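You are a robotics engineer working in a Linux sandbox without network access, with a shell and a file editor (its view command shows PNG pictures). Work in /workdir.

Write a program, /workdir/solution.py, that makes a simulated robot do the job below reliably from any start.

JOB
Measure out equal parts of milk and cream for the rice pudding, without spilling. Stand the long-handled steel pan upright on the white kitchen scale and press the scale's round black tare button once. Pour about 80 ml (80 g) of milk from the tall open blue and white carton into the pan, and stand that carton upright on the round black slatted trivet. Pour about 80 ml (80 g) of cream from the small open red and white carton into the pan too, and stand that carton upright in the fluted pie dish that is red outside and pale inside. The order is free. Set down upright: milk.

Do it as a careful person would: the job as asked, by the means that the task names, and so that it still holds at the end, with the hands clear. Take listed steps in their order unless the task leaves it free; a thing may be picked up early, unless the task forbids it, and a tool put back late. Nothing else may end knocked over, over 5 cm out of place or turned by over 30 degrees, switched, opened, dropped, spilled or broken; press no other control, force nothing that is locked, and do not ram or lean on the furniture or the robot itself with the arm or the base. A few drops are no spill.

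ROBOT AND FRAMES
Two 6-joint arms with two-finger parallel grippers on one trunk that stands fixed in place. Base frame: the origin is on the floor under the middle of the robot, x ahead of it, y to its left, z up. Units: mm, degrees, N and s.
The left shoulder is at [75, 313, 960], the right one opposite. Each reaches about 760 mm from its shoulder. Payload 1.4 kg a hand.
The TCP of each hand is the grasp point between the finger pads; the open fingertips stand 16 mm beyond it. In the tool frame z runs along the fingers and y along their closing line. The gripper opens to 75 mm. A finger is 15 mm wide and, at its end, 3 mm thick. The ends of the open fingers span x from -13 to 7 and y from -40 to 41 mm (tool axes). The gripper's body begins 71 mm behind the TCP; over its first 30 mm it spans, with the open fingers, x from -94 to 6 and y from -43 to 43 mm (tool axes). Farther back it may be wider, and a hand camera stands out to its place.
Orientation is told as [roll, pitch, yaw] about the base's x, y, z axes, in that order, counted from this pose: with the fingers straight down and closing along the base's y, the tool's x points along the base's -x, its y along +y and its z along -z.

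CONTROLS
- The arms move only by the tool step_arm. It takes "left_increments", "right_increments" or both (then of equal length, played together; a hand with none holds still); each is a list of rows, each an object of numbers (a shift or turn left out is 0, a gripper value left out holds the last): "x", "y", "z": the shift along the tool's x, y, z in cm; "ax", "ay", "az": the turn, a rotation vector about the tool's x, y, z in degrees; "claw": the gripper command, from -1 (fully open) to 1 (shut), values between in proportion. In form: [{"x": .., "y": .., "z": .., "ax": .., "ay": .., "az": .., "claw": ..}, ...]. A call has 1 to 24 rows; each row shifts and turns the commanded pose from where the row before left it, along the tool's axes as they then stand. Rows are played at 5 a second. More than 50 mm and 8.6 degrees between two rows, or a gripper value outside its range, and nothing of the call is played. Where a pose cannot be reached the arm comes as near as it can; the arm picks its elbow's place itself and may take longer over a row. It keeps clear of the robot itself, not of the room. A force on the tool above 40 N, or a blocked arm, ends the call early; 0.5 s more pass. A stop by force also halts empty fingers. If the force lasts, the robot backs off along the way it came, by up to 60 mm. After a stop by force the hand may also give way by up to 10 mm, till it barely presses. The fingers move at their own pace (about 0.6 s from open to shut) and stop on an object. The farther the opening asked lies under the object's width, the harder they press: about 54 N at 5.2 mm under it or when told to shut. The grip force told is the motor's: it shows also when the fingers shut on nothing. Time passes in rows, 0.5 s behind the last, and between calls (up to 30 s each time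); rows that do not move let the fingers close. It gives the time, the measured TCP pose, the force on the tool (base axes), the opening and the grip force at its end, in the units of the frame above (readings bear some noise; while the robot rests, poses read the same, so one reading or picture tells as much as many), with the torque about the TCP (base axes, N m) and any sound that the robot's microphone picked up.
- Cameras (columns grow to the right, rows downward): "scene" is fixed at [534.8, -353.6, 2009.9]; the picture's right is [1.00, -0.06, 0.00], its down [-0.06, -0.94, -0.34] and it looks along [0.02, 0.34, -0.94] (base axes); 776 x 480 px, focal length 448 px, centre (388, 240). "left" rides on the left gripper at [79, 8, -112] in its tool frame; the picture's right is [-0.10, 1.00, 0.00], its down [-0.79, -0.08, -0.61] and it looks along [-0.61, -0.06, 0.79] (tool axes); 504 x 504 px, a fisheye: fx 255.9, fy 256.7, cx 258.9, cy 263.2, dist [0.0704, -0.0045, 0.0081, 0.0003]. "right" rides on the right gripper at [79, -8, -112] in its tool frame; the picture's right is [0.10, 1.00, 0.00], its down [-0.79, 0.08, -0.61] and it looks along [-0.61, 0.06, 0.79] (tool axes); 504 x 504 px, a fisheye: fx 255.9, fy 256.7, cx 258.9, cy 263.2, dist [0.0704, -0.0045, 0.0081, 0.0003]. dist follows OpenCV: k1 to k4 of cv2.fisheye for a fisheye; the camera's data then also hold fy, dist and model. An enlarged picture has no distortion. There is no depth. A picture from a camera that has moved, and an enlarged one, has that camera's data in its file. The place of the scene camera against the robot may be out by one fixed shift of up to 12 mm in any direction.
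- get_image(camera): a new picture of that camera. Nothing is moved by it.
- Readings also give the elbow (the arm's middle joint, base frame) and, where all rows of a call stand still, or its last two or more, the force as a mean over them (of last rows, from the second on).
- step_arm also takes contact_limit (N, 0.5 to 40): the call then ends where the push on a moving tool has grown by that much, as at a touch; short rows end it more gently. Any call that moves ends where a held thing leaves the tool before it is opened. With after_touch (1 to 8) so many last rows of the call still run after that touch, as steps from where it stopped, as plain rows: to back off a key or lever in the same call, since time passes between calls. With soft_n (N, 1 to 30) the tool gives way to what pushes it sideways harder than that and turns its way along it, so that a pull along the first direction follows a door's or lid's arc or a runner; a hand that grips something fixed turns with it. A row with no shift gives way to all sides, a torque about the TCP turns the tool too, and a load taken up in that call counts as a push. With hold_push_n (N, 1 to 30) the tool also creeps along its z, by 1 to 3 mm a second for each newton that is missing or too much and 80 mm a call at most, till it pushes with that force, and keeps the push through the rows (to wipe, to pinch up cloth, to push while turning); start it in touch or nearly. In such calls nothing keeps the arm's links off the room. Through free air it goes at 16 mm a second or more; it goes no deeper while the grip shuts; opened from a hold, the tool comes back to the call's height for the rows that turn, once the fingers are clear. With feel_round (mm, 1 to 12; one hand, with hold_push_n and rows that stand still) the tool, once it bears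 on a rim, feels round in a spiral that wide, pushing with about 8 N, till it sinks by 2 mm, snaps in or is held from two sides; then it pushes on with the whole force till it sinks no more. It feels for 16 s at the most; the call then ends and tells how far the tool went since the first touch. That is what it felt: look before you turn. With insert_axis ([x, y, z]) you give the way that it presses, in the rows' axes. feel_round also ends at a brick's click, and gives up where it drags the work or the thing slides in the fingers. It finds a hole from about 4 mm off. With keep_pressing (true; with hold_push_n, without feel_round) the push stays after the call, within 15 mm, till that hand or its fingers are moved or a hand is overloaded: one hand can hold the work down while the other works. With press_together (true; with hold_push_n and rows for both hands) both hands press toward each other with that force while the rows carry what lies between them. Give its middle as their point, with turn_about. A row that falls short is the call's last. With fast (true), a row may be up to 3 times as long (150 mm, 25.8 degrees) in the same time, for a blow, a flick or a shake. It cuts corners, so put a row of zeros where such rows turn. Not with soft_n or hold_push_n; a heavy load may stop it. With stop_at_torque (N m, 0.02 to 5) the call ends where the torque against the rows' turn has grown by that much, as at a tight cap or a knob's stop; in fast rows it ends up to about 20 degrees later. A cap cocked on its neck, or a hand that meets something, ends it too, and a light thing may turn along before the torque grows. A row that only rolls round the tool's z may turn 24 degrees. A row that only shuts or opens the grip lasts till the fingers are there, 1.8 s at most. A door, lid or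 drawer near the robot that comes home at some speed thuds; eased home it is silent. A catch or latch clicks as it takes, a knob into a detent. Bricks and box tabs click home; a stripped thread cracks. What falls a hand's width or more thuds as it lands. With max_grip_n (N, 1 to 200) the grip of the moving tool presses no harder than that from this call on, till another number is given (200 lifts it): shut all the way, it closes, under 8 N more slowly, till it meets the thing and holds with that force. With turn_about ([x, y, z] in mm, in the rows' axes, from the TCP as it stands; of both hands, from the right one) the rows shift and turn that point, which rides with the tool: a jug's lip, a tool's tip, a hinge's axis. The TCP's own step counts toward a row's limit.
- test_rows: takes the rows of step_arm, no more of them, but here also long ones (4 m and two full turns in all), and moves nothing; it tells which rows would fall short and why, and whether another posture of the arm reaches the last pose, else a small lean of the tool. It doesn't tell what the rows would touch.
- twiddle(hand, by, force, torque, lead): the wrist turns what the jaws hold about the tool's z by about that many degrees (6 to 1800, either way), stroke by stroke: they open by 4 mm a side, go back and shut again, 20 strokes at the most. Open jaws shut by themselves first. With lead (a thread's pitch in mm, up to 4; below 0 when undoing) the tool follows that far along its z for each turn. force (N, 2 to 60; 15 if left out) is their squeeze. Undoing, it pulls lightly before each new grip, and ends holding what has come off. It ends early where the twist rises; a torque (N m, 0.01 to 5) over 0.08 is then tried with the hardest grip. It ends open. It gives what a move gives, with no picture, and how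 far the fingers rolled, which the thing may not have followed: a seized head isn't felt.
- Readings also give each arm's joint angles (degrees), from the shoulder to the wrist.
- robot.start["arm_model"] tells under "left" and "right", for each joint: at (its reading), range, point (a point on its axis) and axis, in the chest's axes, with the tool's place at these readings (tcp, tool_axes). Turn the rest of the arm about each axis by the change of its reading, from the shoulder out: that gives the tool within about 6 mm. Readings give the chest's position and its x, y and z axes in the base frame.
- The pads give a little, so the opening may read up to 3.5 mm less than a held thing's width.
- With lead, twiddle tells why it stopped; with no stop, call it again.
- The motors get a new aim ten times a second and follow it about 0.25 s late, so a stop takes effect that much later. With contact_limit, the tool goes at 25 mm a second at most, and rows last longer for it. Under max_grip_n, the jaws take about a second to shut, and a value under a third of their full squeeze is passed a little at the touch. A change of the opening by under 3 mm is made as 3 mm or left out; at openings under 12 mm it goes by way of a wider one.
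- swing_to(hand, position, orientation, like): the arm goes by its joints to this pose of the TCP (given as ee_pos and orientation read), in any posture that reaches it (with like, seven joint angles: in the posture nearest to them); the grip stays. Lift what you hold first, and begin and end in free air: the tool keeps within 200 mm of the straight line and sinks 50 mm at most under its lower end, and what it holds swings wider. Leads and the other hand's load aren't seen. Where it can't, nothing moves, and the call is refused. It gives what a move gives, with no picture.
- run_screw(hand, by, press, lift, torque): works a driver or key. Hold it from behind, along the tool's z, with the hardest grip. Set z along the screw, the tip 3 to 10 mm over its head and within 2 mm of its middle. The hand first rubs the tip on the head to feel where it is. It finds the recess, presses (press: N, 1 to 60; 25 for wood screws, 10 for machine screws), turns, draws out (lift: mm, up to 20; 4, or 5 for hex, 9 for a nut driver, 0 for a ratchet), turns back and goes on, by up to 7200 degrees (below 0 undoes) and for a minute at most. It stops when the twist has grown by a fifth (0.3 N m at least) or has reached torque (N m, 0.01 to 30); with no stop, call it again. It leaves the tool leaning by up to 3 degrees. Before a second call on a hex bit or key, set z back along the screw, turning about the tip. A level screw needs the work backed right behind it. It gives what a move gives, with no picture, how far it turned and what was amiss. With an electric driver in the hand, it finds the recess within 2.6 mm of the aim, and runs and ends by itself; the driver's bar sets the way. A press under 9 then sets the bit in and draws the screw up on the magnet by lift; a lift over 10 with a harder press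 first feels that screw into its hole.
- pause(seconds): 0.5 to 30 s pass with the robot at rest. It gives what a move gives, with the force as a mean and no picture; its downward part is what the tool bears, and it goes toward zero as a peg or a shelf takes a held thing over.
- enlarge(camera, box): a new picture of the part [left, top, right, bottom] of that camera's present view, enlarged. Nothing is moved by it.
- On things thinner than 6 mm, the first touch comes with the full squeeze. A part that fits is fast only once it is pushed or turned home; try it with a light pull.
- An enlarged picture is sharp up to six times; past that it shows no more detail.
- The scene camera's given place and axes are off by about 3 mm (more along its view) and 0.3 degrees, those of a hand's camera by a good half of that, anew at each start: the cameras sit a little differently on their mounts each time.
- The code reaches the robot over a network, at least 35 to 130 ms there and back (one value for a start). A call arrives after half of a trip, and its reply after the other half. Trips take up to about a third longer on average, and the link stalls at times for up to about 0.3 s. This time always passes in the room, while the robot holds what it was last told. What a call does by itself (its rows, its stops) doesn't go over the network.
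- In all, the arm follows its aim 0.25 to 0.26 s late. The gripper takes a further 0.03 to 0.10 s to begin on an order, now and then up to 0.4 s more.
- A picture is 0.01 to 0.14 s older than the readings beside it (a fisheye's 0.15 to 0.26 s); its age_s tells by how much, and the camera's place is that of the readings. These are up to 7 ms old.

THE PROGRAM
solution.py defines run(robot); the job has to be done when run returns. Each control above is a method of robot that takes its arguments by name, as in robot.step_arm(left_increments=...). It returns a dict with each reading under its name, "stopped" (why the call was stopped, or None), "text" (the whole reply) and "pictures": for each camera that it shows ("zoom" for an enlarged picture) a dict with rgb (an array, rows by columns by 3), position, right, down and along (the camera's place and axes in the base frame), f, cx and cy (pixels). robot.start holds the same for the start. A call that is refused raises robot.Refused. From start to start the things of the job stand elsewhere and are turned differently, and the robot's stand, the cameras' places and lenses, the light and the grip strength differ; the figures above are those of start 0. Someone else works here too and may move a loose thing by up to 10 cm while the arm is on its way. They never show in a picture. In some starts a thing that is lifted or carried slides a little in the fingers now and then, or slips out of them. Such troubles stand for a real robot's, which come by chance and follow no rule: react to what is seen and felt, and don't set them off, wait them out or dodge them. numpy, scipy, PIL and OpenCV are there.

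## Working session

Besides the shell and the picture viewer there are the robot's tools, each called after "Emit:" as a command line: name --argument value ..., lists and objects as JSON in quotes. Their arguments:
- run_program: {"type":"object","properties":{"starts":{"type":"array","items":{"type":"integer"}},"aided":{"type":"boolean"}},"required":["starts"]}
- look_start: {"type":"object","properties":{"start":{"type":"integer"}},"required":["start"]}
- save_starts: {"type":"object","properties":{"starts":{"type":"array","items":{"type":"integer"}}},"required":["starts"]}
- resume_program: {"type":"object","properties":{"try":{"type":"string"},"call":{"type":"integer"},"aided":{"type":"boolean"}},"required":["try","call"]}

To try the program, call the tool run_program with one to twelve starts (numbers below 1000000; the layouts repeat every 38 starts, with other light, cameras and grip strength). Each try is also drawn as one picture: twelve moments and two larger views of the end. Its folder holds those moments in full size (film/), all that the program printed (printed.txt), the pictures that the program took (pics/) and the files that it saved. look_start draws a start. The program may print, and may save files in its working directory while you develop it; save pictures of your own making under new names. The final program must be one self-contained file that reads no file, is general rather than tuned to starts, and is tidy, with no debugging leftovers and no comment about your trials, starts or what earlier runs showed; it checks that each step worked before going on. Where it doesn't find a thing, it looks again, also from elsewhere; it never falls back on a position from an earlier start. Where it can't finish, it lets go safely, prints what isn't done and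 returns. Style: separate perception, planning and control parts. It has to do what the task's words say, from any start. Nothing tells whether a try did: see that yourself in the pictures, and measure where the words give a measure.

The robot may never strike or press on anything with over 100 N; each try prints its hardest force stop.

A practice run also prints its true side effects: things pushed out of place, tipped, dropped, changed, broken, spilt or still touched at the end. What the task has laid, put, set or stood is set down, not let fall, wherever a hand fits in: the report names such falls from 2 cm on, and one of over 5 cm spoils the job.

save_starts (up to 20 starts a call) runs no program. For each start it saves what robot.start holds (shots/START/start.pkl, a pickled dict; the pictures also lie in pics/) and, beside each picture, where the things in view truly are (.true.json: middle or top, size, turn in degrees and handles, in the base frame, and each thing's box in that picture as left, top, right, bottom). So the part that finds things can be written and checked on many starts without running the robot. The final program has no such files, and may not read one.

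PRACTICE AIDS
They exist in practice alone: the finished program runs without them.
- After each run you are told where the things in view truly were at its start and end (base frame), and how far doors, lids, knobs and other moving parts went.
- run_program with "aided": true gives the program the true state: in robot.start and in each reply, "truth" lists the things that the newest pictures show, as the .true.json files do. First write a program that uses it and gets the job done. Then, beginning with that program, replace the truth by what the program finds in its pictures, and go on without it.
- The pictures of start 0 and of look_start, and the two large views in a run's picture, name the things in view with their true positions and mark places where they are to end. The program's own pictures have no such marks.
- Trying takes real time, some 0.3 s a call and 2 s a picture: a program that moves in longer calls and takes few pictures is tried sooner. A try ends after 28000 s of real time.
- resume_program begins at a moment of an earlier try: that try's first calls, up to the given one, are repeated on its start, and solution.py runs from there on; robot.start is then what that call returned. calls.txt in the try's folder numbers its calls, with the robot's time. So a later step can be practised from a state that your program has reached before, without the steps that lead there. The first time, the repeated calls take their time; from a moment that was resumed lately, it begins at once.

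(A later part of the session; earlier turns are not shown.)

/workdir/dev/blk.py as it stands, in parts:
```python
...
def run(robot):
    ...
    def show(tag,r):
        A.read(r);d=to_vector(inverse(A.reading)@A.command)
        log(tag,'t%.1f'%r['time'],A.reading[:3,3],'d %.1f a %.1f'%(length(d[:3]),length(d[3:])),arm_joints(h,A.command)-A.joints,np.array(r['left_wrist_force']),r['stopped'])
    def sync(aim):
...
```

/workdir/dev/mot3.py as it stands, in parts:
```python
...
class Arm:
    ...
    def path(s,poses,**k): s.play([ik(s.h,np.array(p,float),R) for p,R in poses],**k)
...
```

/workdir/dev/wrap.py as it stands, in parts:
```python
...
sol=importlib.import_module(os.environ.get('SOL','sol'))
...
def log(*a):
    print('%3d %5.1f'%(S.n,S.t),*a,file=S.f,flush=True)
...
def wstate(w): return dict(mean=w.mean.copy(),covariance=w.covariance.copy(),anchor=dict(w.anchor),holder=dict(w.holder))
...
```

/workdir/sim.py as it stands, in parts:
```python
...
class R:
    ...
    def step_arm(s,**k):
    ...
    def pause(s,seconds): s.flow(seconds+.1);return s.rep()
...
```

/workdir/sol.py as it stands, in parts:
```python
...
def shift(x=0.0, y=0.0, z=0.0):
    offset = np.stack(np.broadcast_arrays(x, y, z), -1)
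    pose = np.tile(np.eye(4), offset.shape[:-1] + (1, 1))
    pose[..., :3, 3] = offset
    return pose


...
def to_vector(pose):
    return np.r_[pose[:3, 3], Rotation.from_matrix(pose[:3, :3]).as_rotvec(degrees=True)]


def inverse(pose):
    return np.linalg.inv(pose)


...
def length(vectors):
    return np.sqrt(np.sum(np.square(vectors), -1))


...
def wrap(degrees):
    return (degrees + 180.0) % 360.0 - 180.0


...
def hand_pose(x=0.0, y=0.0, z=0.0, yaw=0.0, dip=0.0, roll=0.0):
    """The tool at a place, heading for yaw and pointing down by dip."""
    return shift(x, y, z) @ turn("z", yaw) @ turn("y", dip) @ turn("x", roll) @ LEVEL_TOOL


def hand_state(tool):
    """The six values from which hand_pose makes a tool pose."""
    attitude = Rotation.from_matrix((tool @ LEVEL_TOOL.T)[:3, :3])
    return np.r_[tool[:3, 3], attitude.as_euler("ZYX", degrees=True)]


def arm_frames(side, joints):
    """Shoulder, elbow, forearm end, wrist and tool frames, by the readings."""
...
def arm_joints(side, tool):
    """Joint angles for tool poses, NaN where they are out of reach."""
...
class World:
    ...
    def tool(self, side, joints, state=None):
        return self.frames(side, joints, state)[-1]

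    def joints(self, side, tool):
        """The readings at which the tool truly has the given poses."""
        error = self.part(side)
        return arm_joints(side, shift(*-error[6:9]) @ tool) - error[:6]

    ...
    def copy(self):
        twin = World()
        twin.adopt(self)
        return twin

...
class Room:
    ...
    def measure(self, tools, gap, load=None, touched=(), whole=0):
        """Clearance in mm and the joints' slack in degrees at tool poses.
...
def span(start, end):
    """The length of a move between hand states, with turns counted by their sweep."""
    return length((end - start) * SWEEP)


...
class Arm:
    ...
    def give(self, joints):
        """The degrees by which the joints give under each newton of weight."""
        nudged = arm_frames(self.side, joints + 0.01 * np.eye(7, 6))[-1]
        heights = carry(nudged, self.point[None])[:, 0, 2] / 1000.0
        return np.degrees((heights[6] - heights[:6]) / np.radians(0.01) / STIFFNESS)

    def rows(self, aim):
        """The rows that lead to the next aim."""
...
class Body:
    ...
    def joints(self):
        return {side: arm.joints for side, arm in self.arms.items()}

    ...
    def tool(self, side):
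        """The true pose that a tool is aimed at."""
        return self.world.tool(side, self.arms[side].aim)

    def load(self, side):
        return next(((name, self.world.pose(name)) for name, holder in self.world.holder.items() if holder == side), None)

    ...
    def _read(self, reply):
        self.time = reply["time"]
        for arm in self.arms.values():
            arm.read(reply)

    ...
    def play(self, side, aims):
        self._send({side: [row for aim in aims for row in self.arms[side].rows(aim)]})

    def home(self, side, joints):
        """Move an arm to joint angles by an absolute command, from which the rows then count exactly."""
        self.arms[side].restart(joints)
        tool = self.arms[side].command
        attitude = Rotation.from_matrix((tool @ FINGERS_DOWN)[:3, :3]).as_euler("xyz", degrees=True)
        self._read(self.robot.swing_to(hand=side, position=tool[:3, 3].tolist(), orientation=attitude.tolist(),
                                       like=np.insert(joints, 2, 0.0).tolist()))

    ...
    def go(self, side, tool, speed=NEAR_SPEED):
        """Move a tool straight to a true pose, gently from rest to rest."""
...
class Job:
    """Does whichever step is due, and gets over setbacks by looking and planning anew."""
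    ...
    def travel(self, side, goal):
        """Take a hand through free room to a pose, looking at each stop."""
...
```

```bash
cd /workdir && cat > dev/blk2.py <<'EOF'
import sys,pickle;sys.path.insert(0,'/workdir');sys.path.insert(0,'/workdir/dev')
import wrap,sol
from sol import *
from wrap import log,S
def run(robot):
    def work(j):
        b,w=j.body,j.world;h='left';A=b.arms[h];rec=[]
        def send(rows):
            rs=rows[h]
            for first in range(0,len(rs),24):
                r=b.robot.r.step_arm(left_increments=rs[first:first+24]);b._read(r)
                blocked=bool(r['stopped'])
                rec.append(dict(cmd=A.command.copy(),aim=A.aim.copy(),q=A.joints.copy(),blocked=blocked,stop=r['stopped'],n=len(rs)))
                q=A.aim if blocked else A.joints
                d=to_vector(inverse(A.command)@w.tool(h,q));e=to_vector(inverse(A.command)@arm_frames(h,q)[-1])
                log('BLK' if blocked else '   ','true %.0f %.1f read %.0f %.1f'%(length(d[:3]),length(d[3:]),length(e[:3]),length(e[3:])),A.aim,len(rs),(r['stopped'] or '')[:40])
                if blocked:
                    b.home(h,A.aim)
        b._send=send
        j.look=lambda *a,**k:None
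        rng=np.random.default_rng(1)
        b.go(h,shift(z=60)@b.tool(h))
        room=j.room(h);load=b.load(h)
        states=rng.uniform([300,-50,1060,-100,15,0],[640,480,1200,70,60,25],(3000,6))
        cl,sl=room.measure(hand_pose(*states.T),7.4,load)
        states=states[(cl>70)&(sl>8)]
        q=w.joints(h,hand_pose(*states.T))
        G=[]
        for qq in q:
            d=to_vector(inverse(arm_frames(h,qq-A.force*A.give(qq))[-1])@w.tool(h,qq));G.append((length(d[:3]),length(d[3:])))
        G=np.array(G);log(len(G),G.min(0),G.max(0),np.corrcoef(G.T)[0,1])
        Z=(G-G.mean(0))/G.std(0)
        pick=[]
        for key in (Z[:,0]-Z[:,1],Z[:,1]-Z[:,0],Z[:,0],Z[:,1],Z[:,0]-0.5*Z[:,1],Z[:,1]-0.5*Z[:,0]):
            pick+=list(np.argsort(-key)[[0,6]])
        for k in pick:
            log('STATE',states[k],G[k])
            try: j.travel(h,hand_pose(*states[k]))
            except Setback: continue
            T=b.tool(h)
            b.go(h,shift(z=-10)@T);b.play(h,[A.aim]*2)
            for i in range(3):
                b.go(h,shift(z=-10+2.0*(i+1))@T)
        pickle.dump((rec,wrap.wstate(w)),open('rec.pkl','wb'))
        j.finished=True
    sol.Job.work=work;sol.Job.undone=lambda j:['x']
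    wrap.run(robot,resume='/workdir/runs/024_start76/looks/062s.pkl')
EOF
cat > solution.py <<'EOF'
import sys; sys.path.insert(0,'/workdir/dev')
import blk2
def run(robot): blk2.run(robot)
EOF
```

```text
(no output)
```

Emit:
resume_program --try "024_start76" --call 62 --aided true

```text
start 76: the program crashed; ended at 96 s after 0 calls; force stops 0; side effects: milk pan is still touched; picture: runs/025_start76/film.png
truly, at the start (base frame, mm): milk pan middle [486.0, 325.0, 949.0], turned 90.0 degrees; kitchen scale pan top [588.0, -20.0, 918.0], turned -90.0 degrees; kitchen scale tare button middle [484.0, -75.0, 919.0], slid to -0.0 (shut 0.0, open 2.0); milk carton middle [633.0, 146.0, 1016.0], turned -35.0 degrees; trivet middle [615.0, 330.0, 909.0], turned -90.0 degrees; heavy cream carton middle [537.0, -383.0, 966.0], turned 95.0 degrees; pie dish middle [739.0, -264.0, 922.0], turned -93.0 degrees; lid middle [450.0, 650.0, 905.0], turned -90.0 degrees; lid middle [450.0, 750.0, 905.0], turned -90.0 degrees; dish cupboard drawer middle [596.0, -276.0, 779.0], slid to -0.0 (shut 0.0, open 465.0); salt shaker middle [666.0, 606.0, 935.0], turned -90.0 degrees; cinnamon sugar jar middle [694.0, 470.0, 981.0], turned -90.0 degrees; kitchen scale middle [570.0, -20.0, 909.0], turned -90.0 degrees; left pantry cupboard door middle [401.0, 648.0, 510.0], turned to 0.0 degrees (shut 0.0, open 108.0); slow cooker dial middle [703.0, 350.0, 943.0], turned to 0.0 degrees (shut 0.0, open 180.0); mixing bowl middle [711.0, 726.0, 974.0], turned -90.0 degrees
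truly, at the end (base frame, mm): milk pan middle [491.0, 322.0, 998.0], turned 90.0 degrees; kitchen scale pan top [588.0, -20.0, 918.0], turned -90.0 degrees; kitchen scale tare button middle [484.0, -75.0, 919.0], slid to -0.0 (shut 0.0, open 2.0); milk carton middle [633.0, 146.0, 1016.0], turned -35.0 degrees; trivet middle [616.0, 330.0, 909.0], turned -90.0 degrees; heavy cream carton middle [537.0, -383.0, 966.0], turned 95.0 degrees; pie dish middle [739.0, -264.0, 922.0], turned -93.0 degrees; kitchen scale middle [570.0, -20.0, 909.0], turned -90.0 degrees; slow cooker dial middle [703.0, 350.0, 943.0], turned to 0.0 degrees (shut 0.0, open 180.0); cinnamon sugar jar middle [694.0, 470.0, 981.0], turned -90.0 degrees; wooden spoon middle [802.0, 410.0, 1042.0], turned -5.0 degrees; slow cooker middle [849.0, 350.0, 983.0], turned -90.0 degrees; stoneware crock middle [850.0, 350.0, 1008.0], turned -90.0 degrees
truly, parts that move: kitchen scale tare button slides from 0 (shut) to 2 (open) mm: -0 at the start, -0 to -0 on the way, -0 at the end; dish cupboard drawer slides from 0 (shut) to 465 (open) mm: -0 at the start, -0 to -0 on the way, -0 at the end; left pantry cupboard door turns from 0 (shut) to 108 (open) degrees: 0 at the start, 0 to 0 on the way, 0 at the end; slow cooker dial turns from 0 (shut) to 180 (open) degrees: 0 at the start, 0 to 0 on the way, 0 at the end
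Traceback (most recent call last):
  File "solution.py", line 3, in run
    def run(robot): blk2.run(robot)
                    ~~~~~~~~^^^^^^^
  File "/workdir/dev/blk2.py", line 47, in run
    wrap.run(robot,resume='/workdir/runs/024_start76/looks/062s.pkl')
    ^^^^^^^^
AttributeError: 'function' object has no attribute 'run'
```

```bash
cd /workdir && sed -i 's/^import wrap,sol/import wrap as W,sol/; s/wrap\.wstate/W.wstate/; s/    wrap\.run/    W.run/' dev/blk2.py && grep -n 'W\.' dev/blk2.py
```

```text
44:        pickle.dump((rec,W.wstate(w)),open('rec.pkl','wb'))
47:    W.run(robot,resume='/workdir/runs/024_start76/looks/062s.pkl')
```

Emit:
resume_program --try "024_start76" --call 62

```text
start 76: the program ran to its end; ended at 226 s after 93 calls; force stops 0; side effects: milk pan is still touched; picture: runs/026_start76/film.png
truly, at the start (base frame, mm): milk pan middle [486.0, 325.0, 949.0], turned 90.0 degrees; kitchen scale pan top [588.0, -20.0, 918.0], turned -90.0 degrees; kitchen scale tare button middle [484.0, -75.0, 919.0], slid to -0.0 (shut 0.0, open 2.0); milk carton middle [633.0, 146.0, 1016.0], turned -35.0 degrees; trivet middle [615.0, 330.0, 909.0], turned -90.0 degrees; heavy cream carton middle [537.0, -383.0, 966.0], turned 95.0 degrees; pie dish middle [739.0, -264.0, 922.0], turned -93.0 degrees; lid middle [450.0, 650.0, 905.0], turned -90.0 degrees; lid middle [450.0, 750.0, 905.0], turned -90.0 degrees; dish cupboard drawer middle [596.0, -276.0, 779.0], slid to -0.0 (shut 0.0, open 465.0); salt shaker middle [666.0, 606.0, 935.0], turned -90.0 degrees; cinnamon sugar jar middle [694.0, 470.0, 981.0], turned -90.0 degrees; kitchen scale middle [570.0, -20.0, 909.0], turned -90.0 degrees; left pantry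 cupboard door middle [401.0, 648.0, 510.0], turned to 0.0 degrees (shut 0.0, open 108.0); slow cooker dial middle [703.0, 350.0, 943.0], turned to 0.0 degrees (shut 0.0, open 180.0); mixing bowl middle [711.0, 726.0, 974.0], turned -90.0 degrees
truly, at the end (base frame, mm): milk pan middle [457.0, 42.0, 1070.0], turned -25.0 degrees; kitchen scale pan top [588.0, -20.0, 918.0], turned -90.0 degrees; kitchen scale tare button middle [484.0, -75.0, 919.0], slid to -0.0 (shut 0.0, open 2.0); milk carton middle [633.0, 146.0, 1016.0], turned -35.0 degrees; trivet middle [616.0, 330.0, 909.0], turned -90.0 degrees; heavy cream carton middle [537.0, -383.0, 966.0], turned 95.0 degrees; pie dish middle [739.0, -264.0, 922.0], turned -93.0 degrees; kitchen scale middle [570.0, -20.0, 909.0], turned -90.0 degrees
truly, parts that move: kitchen scale tare button slides from 0 (shut) to 2 (open) mm: -0 at the start, -0 to -0 on the way, -0 at the end; dish cupboard drawer slides from 0 (shut) to 465 (open) mm: -0 at the start, -0 to -0 on the way, -0 at the end; left pantry cupboard door turns from 0 (shut) to 108 (open) degrees: 0 at the start, 0 to 0 on the way, 0 at the end; slow cooker dial turns from 0 (shut) to 180 (open) degrees: 0 at the start, 0 to 0 on the way, 0 at the end
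Not done: x.
```

```bash
cd /workdir; cut -c1-150 runs/026_start76/log.txt | grep -v ' go left\|route' | head -170
```

```text
 62   0.0     true 48 10.5 read 22 3.8 [ 27.    5.4  91.   30.9 127.7  17.9] 10 
 62   0.0 195 [24.8  7.4] [83.7 17.3] 0.8165872527609869
 62   0.0 STATE [ 369.8  -22.6 1187.8  -31.8   17.9   11.5] [67.6 13.1]
 62   0.0     true 66 12.9 read 34 5.7 [ 43.5  -5.1  94.6  24.9 124.1   6.4] 11 
 62   0.0     true 70 13.4 read 35 6.1 [ 57.1  -6.5  89.2  19.6 115.5  -3.5] 11 
 62   0.0 BLK true 70 13.3 read 34 6.1 [ 57.1  -7.2  92.3  17.3 115.5  -3.5] 3 stopped in row 3 (left hand): the arm wa
 63 107.2     true 76 14.5 read 41 7.2 [ 57.1  -7.2  92.3  17.3 115.5  -3.5] 2 
 63 107.2     true 71 13.5 read 36 6.3 [ 57.1  -7.1  91.6  17.8 115.5  -3.5] 2 
 63 107.2     true 69 13.1 read 34 5.9 [ 57.1  -6.9  91.   18.2 115.5  -3.5] 2 
 63 107.2     true 68 12.9 read 33 5.7 [ 57.1  -6.8  90.4  18.7 115.5  -3.5] 2 
 63 107.2 STATE [ 343.4  -37.3 1065.3  -69.4   21.9   15.4] [78.1 16.7]
 63 107.2 BLK true 70 15.9 read 37 8.5 [ 45.7 -11.  118.2  -0.8  69.5 -25. ] 15 stopped in row 15 (left hand): the arm w
 64 116.0 BLK true 70 15.8 read 37 8.3 [ 45.7 -10.8 120.3  -3.2  69.5 -25. ] 3 stopped in row 3 (left hand): the arm wa
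 65 118.5 BLK true 78 16.7 read 44 9.2 [ 45.7 -10.8 120.3  -3.2  69.5 -25. ] 2 stopped in row 2 (left hand): the arm wa
 66 120.7 BLK true 81 16.9 read 48 9.4 [ 45.7 -10.8 119.9  -2.7  69.5 -25. ] 2 stopped in row 2 (left hand): the arm wa
 67 123.0     true 88 17.8 read 54 10.4 [ 45.7 -10.9 119.4  -2.2  69.5 -25. ] 2 
 67 123.0 BLK true 81 16.9 read 48 9.4 [ 45.7 -10.9 119.   -1.8  69.5 -25. ] 2 stopped in row 2 (left hand): the arm wa
 68 126.3 STATE [ 358.1  161.7 1176.7  -78.9   21.2   20. ] [39.3 15.4]
 68 126.3     true 42 15.5 read 26 8.4 [  0.1  -8.1  81.4  72.7  25.3 -81.5] 23 
 68 126.3     true 42 16.2 read 26 9.1 [  0.1  -9.2  84.9  70.3  25.3 -81.5] 3 
 68 126.3     true 42 16.2 read 26 9.1 [  0.1  -9.2  84.9  70.3  25.3 -81.5] 2 
 68 126.3     true 42 15.4 read 27 8.4 [  0.1  -9.   84.2  70.8  25.3 -81.5] 2 
 68 126.3     true 42 15.5 read 27 8.4 [  0.1  -8.8  83.5  71.3  25.3 -81.5] 2 
 68 126.3     true 42 15.4 read 27 8.3 [  0.1  -8.6  82.8  71.8  25.3 -81.5] 2 
 68 126.3 STATE [ 323.1   81.5 1067.9  -92.8   30.4   18.4] [46.3 15.6]
 68 126.3     true 42 15.0 read 25 7.6 [ 21.5 -11.7 105.8  50.   36.7 -75. ] 10 
 68 126.3     true 47 15.8 read 28 8.4 [ 21.5 -12.1 108.4  47.8  36.7 -75. ] 3 
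 68 126.3     true 47 15.8 read 28 8.4 [ 21.5 -12.1 108.4  47.8  36.7 -75. ] 2 
 68 126.3     true 52 16.2 read 33 8.8 [ 21.5 -12.  107.9  48.2  36.7 -75. ] 2 
 68 126.3     true 51 16.0 read 32 8.6 [ 21.5 -11.9 107.4  48.7  36.7 -75. ] 2 
 68 126.3     true 46 14.8 read 28 7.5 [ 21.5 -11.9 106.8  49.1  36.7 -75. ] 2 
 68 126.3 STATE [ 442.3  -40.5 1115.5  -62.6   18.7   19.1] [83.7 17.2]
 68 126.3 BLK true 84 17.2 read 49 9.7 [ 37.3   2.8  96.7   3.7  67.6 -28. ] 15 stopped in row 15 (left hand): the arm w
 69 149.4 BLK true 87 17.7 read 51 10.2 [ 37.3   2.6  99.1   1.4  67.6 -28. ] 3 stopped in row 3 (left hand): the arm wa
 70 151.9 BLK true 84 17.2 read 48 9.7 [ 37.3   2.6  99.1   1.4  67.6 -28. ] 2 stopped in row 2 (left hand): the arm wa
 71 154.2 BLK true 87 17.4 read 52 9.9 [ 37.3   2.7  98.7   1.8  67.6 -28. ] 2 stopped in row 2 (left hand): the arm wa
 72 156.5 BLK true 87 17.4 read 52 9.9 [ 37.3   2.7  98.2   2.3  67.6 -28. ] 2 stopped in row 2 (left hand): the arm wa
 73 158.8 BLK true 87 17.4 read 52 9.9 [ 37.3   2.7  97.7   2.7  67.6 -28. ] 2 stopped in row 2 (left hand): the arm wa
 74 161.1 STATE [ 391.9    4.1 1178.9  -75.    16.4    3.5] [69.1 17. ]
 74 161.1     true 78 17.3 read 47 9.8 [ 29.2  -4.1  89.   20.7  47.9 -20. ] 8 
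 74 161.1     true 73 17.5 read 42 10.0 [ 29.2  -4.8  92.   18.4  47.9 -20. ] 3 
 74 161.1     true 72 17.4 read 42 9.9 [ 29.2  -4.8  92.   18.4  47.9 -20. ] 2 
 74 161.1     true 69 16.6 read 39 9.0 [ 29.2  -4.7  91.4  18.8  47.9 -20. ] 2 
 74 161.1     true 68 16.3 read 38 8.7 [ 29.2  -4.5  90.9  19.3  47.9 -20. ] 2 
 74 161.1     true 69 16.4 read 39 8.8 [ 29.2  -4.4  90.3  19.7  47.9 -20. ] 2 
 74 161.1 STATE [ 359.7  -12.4 1070.4  -88.3   19.    20.9] [66.7 17.3]
 74 161.1     true 62 17.2 read 34 9.8 [ 32.6  -6.3 112.9   7.6  40.1 -46.7] 9 
 74 161.1     true 62 17.0 read 34 9.6 [ 32.6  -6.2 115.    5.3  40.1 -46.7] 3 
 74 161.1 BLK true 59 16.7 read 32 9.2 [ 32.6  -6.2 115.    5.3  40.1 -46.7] 2 stopped in row 2 (left hand): the arm wa
 75 174.3     true 77 18.5 read 49 11.1 [ 32.6  -6.2 114.6   5.8  40.1 -46.7] 2 
 75 174.3     true 76 18.2 read 47 10.8 [ 32.6  -6.3 114.2   6.2  40.1 -46.7] 2 
 75 174.3     true 76 18.1 read 47 10.7 [ 32.6  -6.3 113.7   6.7  40.1 -46.7] 2 
 75 174.3 STATE [ 348.1  -35.6 1196.5  -94.8   17.3   11.5] [60.9 17. ]
 75 174.3     true 60 16.0 read 33 8.6 [ 34.5   3.8  73.7  37.4  35.3 -39.4] 13 
 75 174.3     true 65 17.6 read 38 10.2 [ 34.5   2.8  77.3  34.9  35.3 -39.4] 3 
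 75 174.3     true 65 17.7 read 38 10.3 [ 34.5   2.8  77.3  34.9  35.3 -39.4] 2 
 75 174.3     true 64 16.6 read 37 9.3 [ 34.5   3.   76.6  35.4  35.3 -39.4] 2 
 75 174.3     true 60 15.8 read 33 8.5 [ 34.5   3.2  75.9  35.9  35.3 -39.4] 2 
 75 174.3     true 60 15.7 read 33 8.4 [ 34.5   3.4  75.1  36.4  35.3 -39.4] 2 
 75 174.3 STATE [ 442.3  -40.5 1115.5  -62.6   18.7   19.1] [83.7 17.2]
 75 174.3 BLK true 74 16.2 read 39 8.7 [ 37.3   2.8  96.7   3.7  67.6 -28. ] 11 stopped in row 11 (left hand): the arm w
 76 189.6 BLK true 87 17.7 read 51 10.2 [ 37.3   2.6  99.1   1.4  67.6 -28. ] 3 stopped in row 3 (left hand): the arm wa
 77 192.0 BLK true 84 17.2 read 48 9.7 [ 37.3   2.6  99.1   1.4  67.6 -28. ] 2 stopped in row 2 (left hand): the arm wa
 78 194.3 BLK true 87 17.4 read 52 9.9 [ 37.3   2.7  98.7   1.8  67.6 -28. ] 2 stopped in row 2 (left hand): the arm wa
 79 196.6 BLK true 87 17.4 read 52 9.9 [ 37.3   2.7  98.2   2.3  67.6 -28. ] 2 stopped in row 2 (left hand): the arm wa
 80 198.9 BLK true 87 17.4 read 52 9.9 [ 37.3   2.7  97.7   2.7  67.6 -28. ] 2 stopped in row 2 (left hand): the arm wa
 81 201.1 STATE [ 467.2  -32.9 1069.   -69.5   39.1   22. ] [70.6 16.2]
 81 201.1     true 67 15.3 read 38 7.9 [ 35.4  20.2  70.1  36.9  65.7 -45.3] 11 
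 81 201.1     true 78 17.3 read 49 9.8 [ 35.4  19.7  73.1  34.4  65.7 -45.3] 3 
 81 201.1     true 78 17.2 read 49 9.7 [ 35.4  19.7  73.1  34.4  65.7 -45.3] 2 
 81 201.1     true 69 15.7 read 40 8.2 [ 35.4  19.8  72.5  34.9  65.7 -45.3] 2 
 81 201.1     true 68 15.5 read 39 8.0 [ 35.4  19.9  71.9  35.4  65.7 -45.3] 2 
 81 201.1     true 69 15.5 read 40 8.0 [ 35.4  20.   71.3  35.9  65.7 -45.3] 2 
 81 201.1 STATE [ 358.1  161.7 1176.7  -78.9   21.2   20. ] [39.3 15.4]
 81 201.1     true 42 15.3 read 27 8.2 [  0.1  -8.1  81.4  72.7  25.3 -81.5] 17 
 81 201.1     true 41 16.0 read 25 8.9 [  0.1  -9.2  84.9  70.3  25.3 -81.5] 3 
 81 201.1     true 41 16.0 read 25 8.9 [  0.1  -9.2  84.9  70.3  25.3 -81.5] 2 
 81 201.1     true 41 15.0 read 25 7.9 [  0.1  -9.   84.2  70.8  25.3 -81.5] 2 
 81 201.1     true 42 15.2 read 27 8.1 [  0.1  -8.8  83.5  71.3  25.3 -81.5] 2 
 81 201.1     true 41 15.2 read 26 8.1 [  0.1  -8.6  82.8  71.8  25.3 -81.5] 2 
 81 201.1 STATE [ 323.1   81.5 1067.9  -92.8   30.4   18.4] [46.3 15.6]
 81 201.1     true 42 14.8 read 25 7.5 [ 21.5 -11.7 105.8  50.   36.7 -75. ] 10 
 81 201.1     true 46 15.7 read 28 8.4 [ 21.5 -12.1 108.4  47.8  36.7 -75. ] 3 
 81 201.1     true 46 15.7 read 28 8.4 [ 21.5 -12.1 108.4  47.8  36.7 -75. ] 2 
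 81 201.1     true 51 16.0 read 32 8.7 [ 21.5 -12.  107.9  48.2  36.7 -75. ] 2 
 81 201.1     true 50 16.0 read 32 8.7 [ 21.5 -11.9 107.4  48.7  36.7 -75. ] 2 
 81 201.1     true 46 15.2 read 28 7.8 [ 21.5 -11.9 106.8  49.1  36.7 -75. ] 2 
 81 201.1 END cpu 1 {}
```

```bash
cd /workdir && cat > g1.py <<'EOF'
import pickle,sys
sys.path.insert(0,'dev')
from sol import *
np.set_printoptions(precision=1,suppress=True,linewidth=200)
rec,w=pickle.load(open('runs/026_start76/rec.pkl','rb'))
for r in rec:
    qc=arm_joints('left',r['cmd'])
    print('B' if r['blocked'] else ' ',r['n'],'aim-cmd',r['aim']-qc,'q-cmd',r['q']-qc, 'cmd',r['cmd'][:3,3])
EOF
python g1.py; sed -n 1,200p runs/026_start76/calls.txt | cut -c1-200 | head -30
```

```text
  10 aim-cmd [-0.2  0.4  1.5  1.5 -2.7  1.2] q-cmd [-0.1  0.6  1.5  1.3 -2.7  1.6] cmd [ 497.8  185.2 1111.5]
  11 aim-cmd [-0.2  1.8  1.6  3.1 -1.6  1.9] q-cmd [-0.5  2.   1.2  3.1 -2.1  2.2] cmd [ 426.    80.9 1192.2]
  11 aim-cmd [-0.2  0.5  1.7  4.2 -0.9  2. ] q-cmd [-0.2  0.6  1.8  4.2 -1.1  2.2] cmd [ 360.4  -24.6 1254.7]
B 3 aim-cmd [-0.2  1.9  0.6  4.2 -0.9  2. ] q-cmd [-0.2  2.5  1.1  9.1 -2.3  4.3] cmd [ 357.1  -19.5 1246.3]
  2 aim-cmd [ 0.   1.1  1.2  4.1 -0.7  1.8] q-cmd [-0.1  1.6  1.5  4.6 -1.6  2.2] cmd [ 359.8  -22.1 1244.7]
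  2 aim-cmd [-0.   0.4  1.7  3.8 -0.7  1.8] q-cmd [-0.1  0.8  1.8  4.1 -1.6  2.3] cmd [ 361.3  -24.4 1244.7]
  2 aim-cmd [ 0.   0.4  1.7  3.8 -0.7  1.8] q-cmd [-0.1  0.7  1.8  3.8 -1.6  2.3] cmd [ 361.2  -24.4 1246.6]
  2 aim-cmd [ 0.   0.4  1.7  3.8 -0.7  1.8] q-cmd [-0.1  0.6  1.8  3.7 -1.6  2.3] cmd [ 361.2  -24.3 1248.6]
B 15 aim-cmd [0.2 0.6 0.8 6.  0.1 2.3] q-cmd [ 0.2  1.5  1.7 11.6 -0.1  4.5] cmd [ 345.2  -46.6 1134.6]
B 3 aim-cmd [ 0.   0.6  0.8  6.  -0.2  2. ] q-cmd [ 0.1  1.9  1.9 11.4 -0.3  4. ] cmd [ 344.7  -47.5 1124.5]
B 2 aim-cmd [-0.   1.3  1.4  5.7 -0.2  2. ] q-cmd [ 0.1  2.7  2.7 11.3 -0.4  3.9] cmd [ 343.5  -46.3 1132.9]
B 2 aim-cmd [ 0.   1.3  1.9  5.3 -0.2  2. ] q-cmd [ 0.1  2.8  2.5 10.5 -0.2  3.8] cmd [ 343.7  -46.5 1138.1]
  2 aim-cmd [-0.   1.3  1.9  5.3 -0.2  2. ] q-cmd [ 0.1  2.   2.1  5.4 -0.   2. ] cmd [ 343.6  -46.4 1140.1]
B 2 aim-cmd [-0.   1.3  1.9  5.3 -0.2  2. ] q-cmd [ 0.   2.7  2.8 10.1 -0.2  4. ] cmd [ 343.5  -46.3 1142.1]
  23 aim-cmd [0.2 0.3 1.6 3.5 2.7 2.3] q-cmd [0.3 0.5 1.9 2.9 3.3 2.7] cmd [ 364.3  163.7 1215.4]
  3 aim-cmd [0.2 1.7 0.5 4.2 2.7 2.3] q-cmd [0.2 1.7 0.5 4.  3.3 2.4] cmd [ 360.1  163.7 1207.5]
  2 aim-cmd [0.2 1.7 0.5 4.2 2.7 2.3] q-cmd [0.2 1.7 0.5 4.  3.3 2.4] cmd [ 360.1  163.7 1207.5]
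  2 aim-cmd [0.2 0.3 1.6 3.5 2.7 2.3] q-cmd [0.3 0.5 1.9 3.1 3.3 2.4] cmd [ 364.6  163.7 1207.6]
  2 aim-cmd [0.2 0.3 1.6 3.5 2.7 2.3] q-cmd [0.2 0.7 1.8 3.1 3.3 2.3] cmd [ 364.5  163.7 1209.5]
  2 aim-cmd [0.2 0.3 1.6 3.5 2.7 2.3] q-cmd [0.2 0.5 1.9 3.1 3.3 2.3] cmd [ 364.4  163.7 1211.5]
  10 aim-cmd [-0.2  0.4  0.6  4.6  1.5  1.6] q-cmd [-0.2  0.6  1.   3.9  1.6  2.2] cmd [ 335.3   70.8 1104.6]
  3 aim-cmd [-0.2  1.8  0.7  4.6  1.5  1.6] q-cmd [0.  1.4 1.  4.  1.9 2.2] cmd [ 332.3   72.  1102.4]
  2 aim-cmd [-0.2  1.8  0.7  4.6  1.5  1.6] q-cmd [0.  1.4 1.  4.  1.9 2.2] cmd [ 332.3   72.  1102.4]
  2 aim-cmd [-0.2  1.8  1.8  3.9  1.5  1.6] q-cmd [0.  1.4 2.  3.4 2.  2.2] cmd [ 332.4   72.  1110.1]
  2 aim-cmd [-0.2  1.8  1.8  3.9  1.5  1.6] q-cmd [0.  1.4 1.8 3.4 2.  2.2] cmd [ 332.3   72.  1112.1]
  2 aim-cmd [-0.2  0.4  1.8  3.9  1.5  1.6] q-cmd [0.  0.2 2.1 2.9 1.9 2.4] cmd [ 335.6   70.7 1106.3]
B 15 aim-cmd [-0.2  0.7  2.   6.2 -0.4  1.7] q-cmd [-0.1  1.3  3.5 11.5 -0.6  3.9] cmd [ 440.6  -45.8 1199. ]
B 3 aim-cmd [ 0.   2.1  0.9  6.2 -0.1  2. ] q-cmd [ 0.1  3.   1.7 12.2 -0.2  4.1] cmd [ 436.8  -41.3 1191.9]
B 2 aim-cmd [ 0.   1.4  1.4  5.9 -0.1  2. ] q-cmd [ 0.1  3.1  2.7 11.5 -0.2  4.3] cmd [ 439.   -43.  1189.1]
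B 2 aim-cmd [ 0.   1.4  2.   5.5 -0.1  2. ] q-cmd [ 0.1  3.3  2.4 11.  -0.3  4. ] cmd [ 438.9  -42.9 1194.4]
B 2 aim-cmd [-0.   1.4  2.   5.5 -0.1  2. ] q-cmd [-0.   3.1  2.8 10.8 -0.4  4.2] cmd [ 438.8  -42.8 1196.3]
B 2 aim-cmd [ 0.   1.4  2.   5.5 -0.1  2. ] q-cmd [-0.   3.   2.9 10.9 -0.4  4.1] cmd [ 438.7  -42.8 1198.3]
  8 aim-cmd [0.2 2.  1.9 5.2 0.6 1.5] q-cmd [0.2 1.8 2.2 4.7 1.1 1.4] cmd [ 383.7    5.6 1255.7]
  3 aim-cmd [0.2 2.  0.8 5.9 0.6 1.5] q-cmd [0.1 2.1 1.  5.7 0.8 1.6] cmd [ 385.3    4.7 1239.9]
  2 aim-cmd [0.2 2.  0.8 5.9 0.6 1.5] q-cmd [0.1 2.  1.  5.7 0.8 1.6] cmd [ 385.3    4.7 1239.9]
  2 aim-cmd [0.2 0.6 1.9 5.2 0.6 1.5] q-cmd [0.  0.8 2.  5.  0.7 1.7] cmd [ 390.2    2.  1237.8]
  2 aim-cmd [0.2 0.6 1.9 5.2 0.6 1.5] q-cmd [0.2 0.8 2.  4.6 0.7 1.7] cmd [ 390.1    2.1 1239.8]
  2 aim-cmd [0.2 0.6 1.9 5.2 0.6 1.5] q-cmd [0.1 0.8 2.2 4.5 0.7 1.7] cmd [ 390.     2.1 1241.8]
  9 aim-cmd [-0.2  0.6  0.8  5.8  0.9  2.4] q-cmd [-0.1  0.8  0.8  5.7  1.6  2.7] cmd [ 361.2  -22.5 1128.8]
  3 aim-cmd [-0.2  0.6  0.8  5.8  0.9  2.4] q-cmd [-0.1  0.8  1.2  5.2  1.5  2.7] cmd [ 361.5  -22.6 1118.8]
B 2 aim-cmd [-0.2  0.6  0.8  5.8  0.9  2.4] q-cmd [-0.1  1.6  2.1 10.3  2.4  4.8] cmd [ 361.5  -22.6 1118.8]
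  2 aim-cmd [-0.   1.3  1.9  5.1  0.7  2.1] q-cmd [0.1 2.1 1.9 5.2 1.8 2.1] cmd [ 362.   -20.6 1131.7]
  2 aim-cmd [0.  1.3 1.9 5.1 0.7 2.1] q-cmd [-0.   2.   2.   5.   1.7  2.1] cmd [ 361.9  -20.6 1133.7]
  2 aim-cmd [-0.   1.3  1.9  5.1  0.7  2.1] q-cmd [-0.   2.1  2.   4.8  1.7  2.1] cmd [ 361.8  -20.5 1135.7]
  13 aim-cmd [-0.2  0.6  1.8  4.8  1.1  1.7] q-cmd [-0.2  0.7  1.8  4.6  1.8  1.6] cmd [ 343.5  -43.4 1254.7]
  3 aim-cmd [-0.2  2.   0.7  5.5  1.1  1.7] q-cmd [-0.1  2.   0.7  5.8  1.9  1.8] cmd [ 339.4  -40.5 1249.3]
  2 aim-cmd [-0.2  2.   0.7  5.5  1.1  1.7] q-cmd [-0.1  2.   0.7  5.8  1.9  1.9] cmd [ 339.4  -40.5 1249.3]
  2 aim-cmd [-0.2  0.6  1.8  4.8  1.1  1.7] q-cmd [-0.1  0.4  2.9  4.   1.8  2. ] cmd [ 343.8  -43.6 1246.9]
  2 aim-cmd [-0.2  0.6  1.8  4.8  1.1  1.7] q-cmd [-0.1  0.4  2.4  3.7  1.8  2. ] cmd [ 343.7  -43.5 1248.9]
  2 aim-cmd [-0.2  0.6  1.8  4.8  1.1  1.7] q-cmd [-0.1  0.6  2.3  3.6  1.8  2. ] cmd [ 343.6  -43.5 1250.8]
B 11 aim-cmd [-0.2  0.7  0.9  6.2 -0.4  1.7] q-cmd [-0.2  1.6  1.9 12.1 -0.6  3.6] cmd [ 440.1  -45.4 1189.8]
B 3 aim-cmd [ 0.   2.1  0.9  6.2 -0.1  2. ] q-cmd [-0.   2.8  1.9 11.5 -0.4  4.3] cmd [ 436.8  -41.3 1191.9]
B 2 aim-cmd [ 0.   1.4  1.4  5.9 -0.1  2. ] q-cmd [ 0.1  2.9  2.8 11.4 -0.3  4.2] cmd [ 439.   -43.  1189.1]
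B 2 aim-cmd [ 0.   1.4  2.   5.5 -0.1  2. ] q-cmd [-0.   3.2  2.5 11.  -0.2  4.1] cmd [ 438.9  -42.9 1194.4]
B 2 aim-cmd [-0.   1.4  2.   5.5 -0.1  2. ] q-cmd [-0.   3.3  3.  10.7 -0.3  4.4] cmd [ 438.8  -42.8 1196.3]
B 2 aim-cmd [ 0.   1.4  2.   5.5 -0.1  2. ] q-cmd [-0.1  3.1  2.9 10.8 -0.3  4.1] cmd [ 438.7  -42.8 1198.3]
  11 aim-cmd [ 0.2  0.8  1.8  4.6 -0.5  2.1] q-cmd [ 0.1  0.5  2.6  3.5 -0.4  2.4] cmd [ 481.5  -43.8 1134.4]
  3 aim-cmd [ 0.2  2.2  0.7  5.3 -0.5  2.1] q-cmd [ 0.2  2.3  1.3  5.  -0.2  2.2] cmd [ 478.8  -41.8 1131.2]
  2 aim-cmd [ 0.2  2.2  0.7  5.3 -0.5  2.1] q-cmd [ 0.2  2.3  1.3  4.9 -0.2  2.2] cmd [ 478.8  -41.8 1131.2]
  2 aim-cmd [ 0.2  0.8  1.8  4.6 -0.5  2.1] q-cmd [ 0.1  0.8  2.1  4.2 -0.3  1.9] cmd [ 481.9  -44.  1126.5]
  2 aim-cmd [ 0.2  0.8  1.8  4.6 -0.5  2.1] q-cmd [ 0.1  0.7  2.1  4.1 -0.3  1.9] cmd [ 481.8  -44.  1128.5]
  2 aim-cmd [ 0.2  0.8  1.8  4.6 -0.5  2.1] q-cmd [ 0.1  0.6  2.6  3.7 -0.3  1.9] cmd [ 481.7  -43.9 1130.5]
  17 aim-cmd [0.2 0.3 1.6 3.5 2.7 2.3] q-cmd [-0.1  0.7  1.6  4.   3.   1.4] cmd [ 364.3  163.7 1215.4]
  3 aim-cmd [0.2 1.7 0.5 4.2 2.7 2.3] q-cmd [-0.   2.1 -0.2  5.1  3.   1.4] cmd [ 360.1  163.7 1207.5]
  2 aim-cmd [0.2 1.7 0.5 4.2 2.7 2.3] q-cmd [-0.   2.1 -0.2  5.1  3.   1.4] cmd [ 360.1  163.7 1207.5]
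  2 aim-cmd [0.2 0.3 1.6 3.5 2.7 2.3] q-cmd [-0.   0.8  1.3  3.9  3.   1.4] cmd [ 364.6  163.7 1207.6]
  2 aim-cmd [0.2 0.3 1.6 3.5 2.7 2.3] q-cmd [-0.   0.9  1.5  3.9  3.   1.3] cmd [ 364.5  163.7 1209.5]
  2 aim-cmd [0.2 0.3 1.6 3.5 2.7 2.3] q-cmd [-0.   0.9  1.3  4.   3.   1.4] cmd [ 364.4  163.7 1211.5]
  10 aim-cmd [-0.2  0.4  0.6  4.6  1.5  1.6] q-cmd [-0.4  0.7  0.8  4.3  1.7  1.6] cmd [ 335.3   70.8 1104.6]
  3 aim-cmd [-0.2  1.8  0.7  4.6  1.5  1.6] q-cmd [-0.2  1.7  0.6  4.4  1.8  1.8] cmd [ 332.3   72.  1102.4]
  2 aim-cmd [-0.2  1.8  0.7  4.6  1.5  1.6] q-cmd [-0.2  1.7  0.6  4.4  1.8  1.8] cmd [ 332.3   72.  1102.4]
  2 aim-cmd [-0.2  1.8  1.8  3.9  1.5  1.6] q-cmd [-0.2  1.7  1.6  3.7  1.9  1.8] cmd [ 332.4   72.  1110.1]
  2 aim-cmd [-0.2  1.8  1.8  3.9  1.5  1.6] q-cmd [-0.2  1.6  1.4  4.   1.9  1.8] cmd [ 332.3   72.  1112.1]
  2 aim-cmd [-0.2  0.4  1.8  3.9  1.5  1.6] q-cmd [-0.2  0.8  1.3  4.1  1.8  1.6] cmd [ 335.6   70.7 1106.3]
1 3.0 s step_arm
2 4.3 s swing_to
3 5.3 s swing_to
4 8.1 s step_arm
5 9.2 s pause
6 9.3 s get_image
7 9.3 s get_image
8 12.8 s step_arm
9 13.9 s pause
10 14.0 s get_image
11 14.1 s get_image
12 16.9 s step_arm
13 18.0 s pause
14 18.1 s get_image
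15 18.2 s get_image
16 21.0 s step_arm
17 22.1 s pause
18 22.1 s get_image
19 22.2 s get_image
20 25.7 s step_arm
21 26.8 s pause
22 26.8 s get_image
23 26.9 s get_image
24 29.8 s step_arm
25 30.9 s pause
26 30.9 s get_image
27 31.0 s get_image
28 34.1 s step_arm
29 35.1 s pause
30 35.2 s get_image
```

```bash
cd /workdir && cat > dev/blk2.py <<'EOF'
import sys,pickle;sys.path.insert(0,'/workdir');sys.path.insert(0,'/workdir/dev')
import wrap as W,sol
from sol import *
from wrap import log,S
def run(robot):
    def work(j):
        b,w=j.body,j.world;h='left';A=b.arms[h];rec=[]
        def send(rows):
            rs=rows[h]
            for first in range(0,len(rs),24):
                r=b.robot.r.step_arm(left_increments=rs[first:first+24]);b._read(r)
                if r['stopped']: log('  (blocked on the way)');b.home(h,A.aim)
        b._send=send
        j.look=lambda *a,**k:None
        rng=np.random.default_rng(2)
        b.go(h,shift(z=60)@b.tool(h))
        room=j.room(h);load=b.load(h)
        states=rng.uniform([280,-50,1080,-110,10,0],[660,520,1220,70,45,30],(12000,6))
        cl,sl=room.measure(hand_pose(*states.T),7.4,load)
        states=states[(cl>75)&(sl>8)]
        q=w.joints(h,hand_pose(*states.T))
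        G=np.array([-A.force*A.give(qq)[3] for qq in q]);log(len(G),G.min(),G.max())
        states=states[abs(G)>3.6];log(len(states))
        cur=hand_state(b.tool(h));left=list(states[:60])
        while left:
            k=int(np.argmin([span(cur,s) for s in left]));cur=left.pop(k)
            try: j.travel(h,hand_pose(*cur))
            except Setback: continue
            r0=b.robot.r.pause(seconds=1.0);b._read(r0);q0=A.joints.copy()
            r1=b.robot.r.pause(seconds=0.5);b._read(r1);q1=A.joints.copy();cmd=A.command.copy()
            r=b.robot.r.step_arm(left_increments=[{}]);b._read(r)
            d=to_vector(inverse(cmd)@w.tool(h,q1));e=to_vector(inverse(cmd)@arm_frames(h,q1)[-1])
            rec.append(dict(cmd=cmd,q0=q0,q=q1,after=A.joints.copy(),blocked=bool(r['stopped']),text=r['text'],before=r1['text']))
            log('BLK' if r['stopped'] else '   ','true %.0f %.1f read %.0f %.1f'%(length(d[:3]),length(d[3:]),length(e[:3]),length(e[3:])),q1,q1-arm_joints(h,cmd),'%.2f'%abs(q1-q0).max(),np.array(r1['left_wrist_force']))
            if r['stopped']: b.home(h,A.aim)
            pickle.dump((rec,W.wstate(w)),open('rec.pkl','wb'))
        j.finished=True
    sol.Job.work=work;sol.Job.undone=lambda j:['x']
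    W.run(robot,resume='/workdir/runs/024_start76/looks/062s.pkl')
EOF
```

```text
(no output)
```

Emit:
resume_program --try "024_start76" --call 62

```text
start 76: the program ran to its end; ended at 473 s after 263 calls; force stops 0; side effects: milk pan is still touched; picture: runs/027_start76/film.png
truly, at the start (base frame, mm): milk pan middle [486.0, 325.0, 949.0], turned 90.0 degrees; kitchen scale pan top [588.0, -20.0, 918.0], turned -90.0 degrees; kitchen scale tare button middle [484.0, -75.0, 919.0], slid to -0.0 (shut 0.0, open 2.0); milk carton middle [633.0, 146.0, 1016.0], turned -35.0 degrees; trivet middle [615.0, 330.0, 909.0], turned -90.0 degrees; heavy cream carton middle [537.0, -383.0, 966.0], turned 95.0 degrees; pie dish middle [739.0, -264.0, 922.0], turned -93.0 degrees; lid middle [450.0, 650.0, 905.0], turned -90.0 degrees; lid middle [450.0, 750.0, 905.0], turned -90.0 degrees; dish cupboard drawer middle [596.0, -276.0, 779.0], slid to -0.0 (shut 0.0, open 465.0); salt shaker middle [666.0, 606.0, 935.0], turned -90.0 degrees; cinnamon sugar jar middle [694.0, 470.0, 981.0], turned -90.0 degrees; kitchen scale middle [570.0, -20.0, 909.0], turned -90.0 degrees; left pantry cupboard door middle [401.0, 648.0, 510.0], turned to 0.0 degrees (shut 0.0, open 108.0); slow cooker dial middle [703.0, 350.0, 943.0], turned to 0.0 degrees (shut 0.0, open 180.0); mixing bowl middle [711.0, 726.0, 974.0], turned -90.0 degrees
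truly, at the end (base frame, mm): milk pan middle [479.0, -58.0, 1081.0], turned -18.0 degrees; kitchen scale pan top [588.0, -20.0, 918.0], turned -90.0 degrees; kitchen scale tare button middle [484.0, -75.0, 919.0], slid to -0.0 (shut 0.0, open 2.0); milk carton middle [633.0, 146.0, 1016.0], turned -35.0 degrees; trivet middle [616.0, 330.0, 909.0], turned -90.0 degrees; heavy cream carton middle [537.0, -383.0, 966.0], turned 95.0 degrees; pie dish middle [739.0, -264.0, 922.0], turned -93.0 degrees; kitchen scale middle [570.0, -20.0, 909.0], turned -90.0 degrees
truly, parts that move: kitchen scale tare button slides from 0 (shut) to 2 (open) mm: -0 at the start, -0 to -0 on the way, -0 at the end; dish cupboard drawer slides from 0 (shut) to 465 (open) mm: -0 at the start, -0 to -0 on the way, -0 at the end; left pantry cupboard door turns from 0 (shut) to 108 (open) degrees: 0 at the start, 0 to 0 on the way, 0 at the end; slow cooker dial turns from 0 (shut) to 180 (open) degrees: 0 at the start, 0 to 0 on the way, 0 at the end
Not done: x.
```

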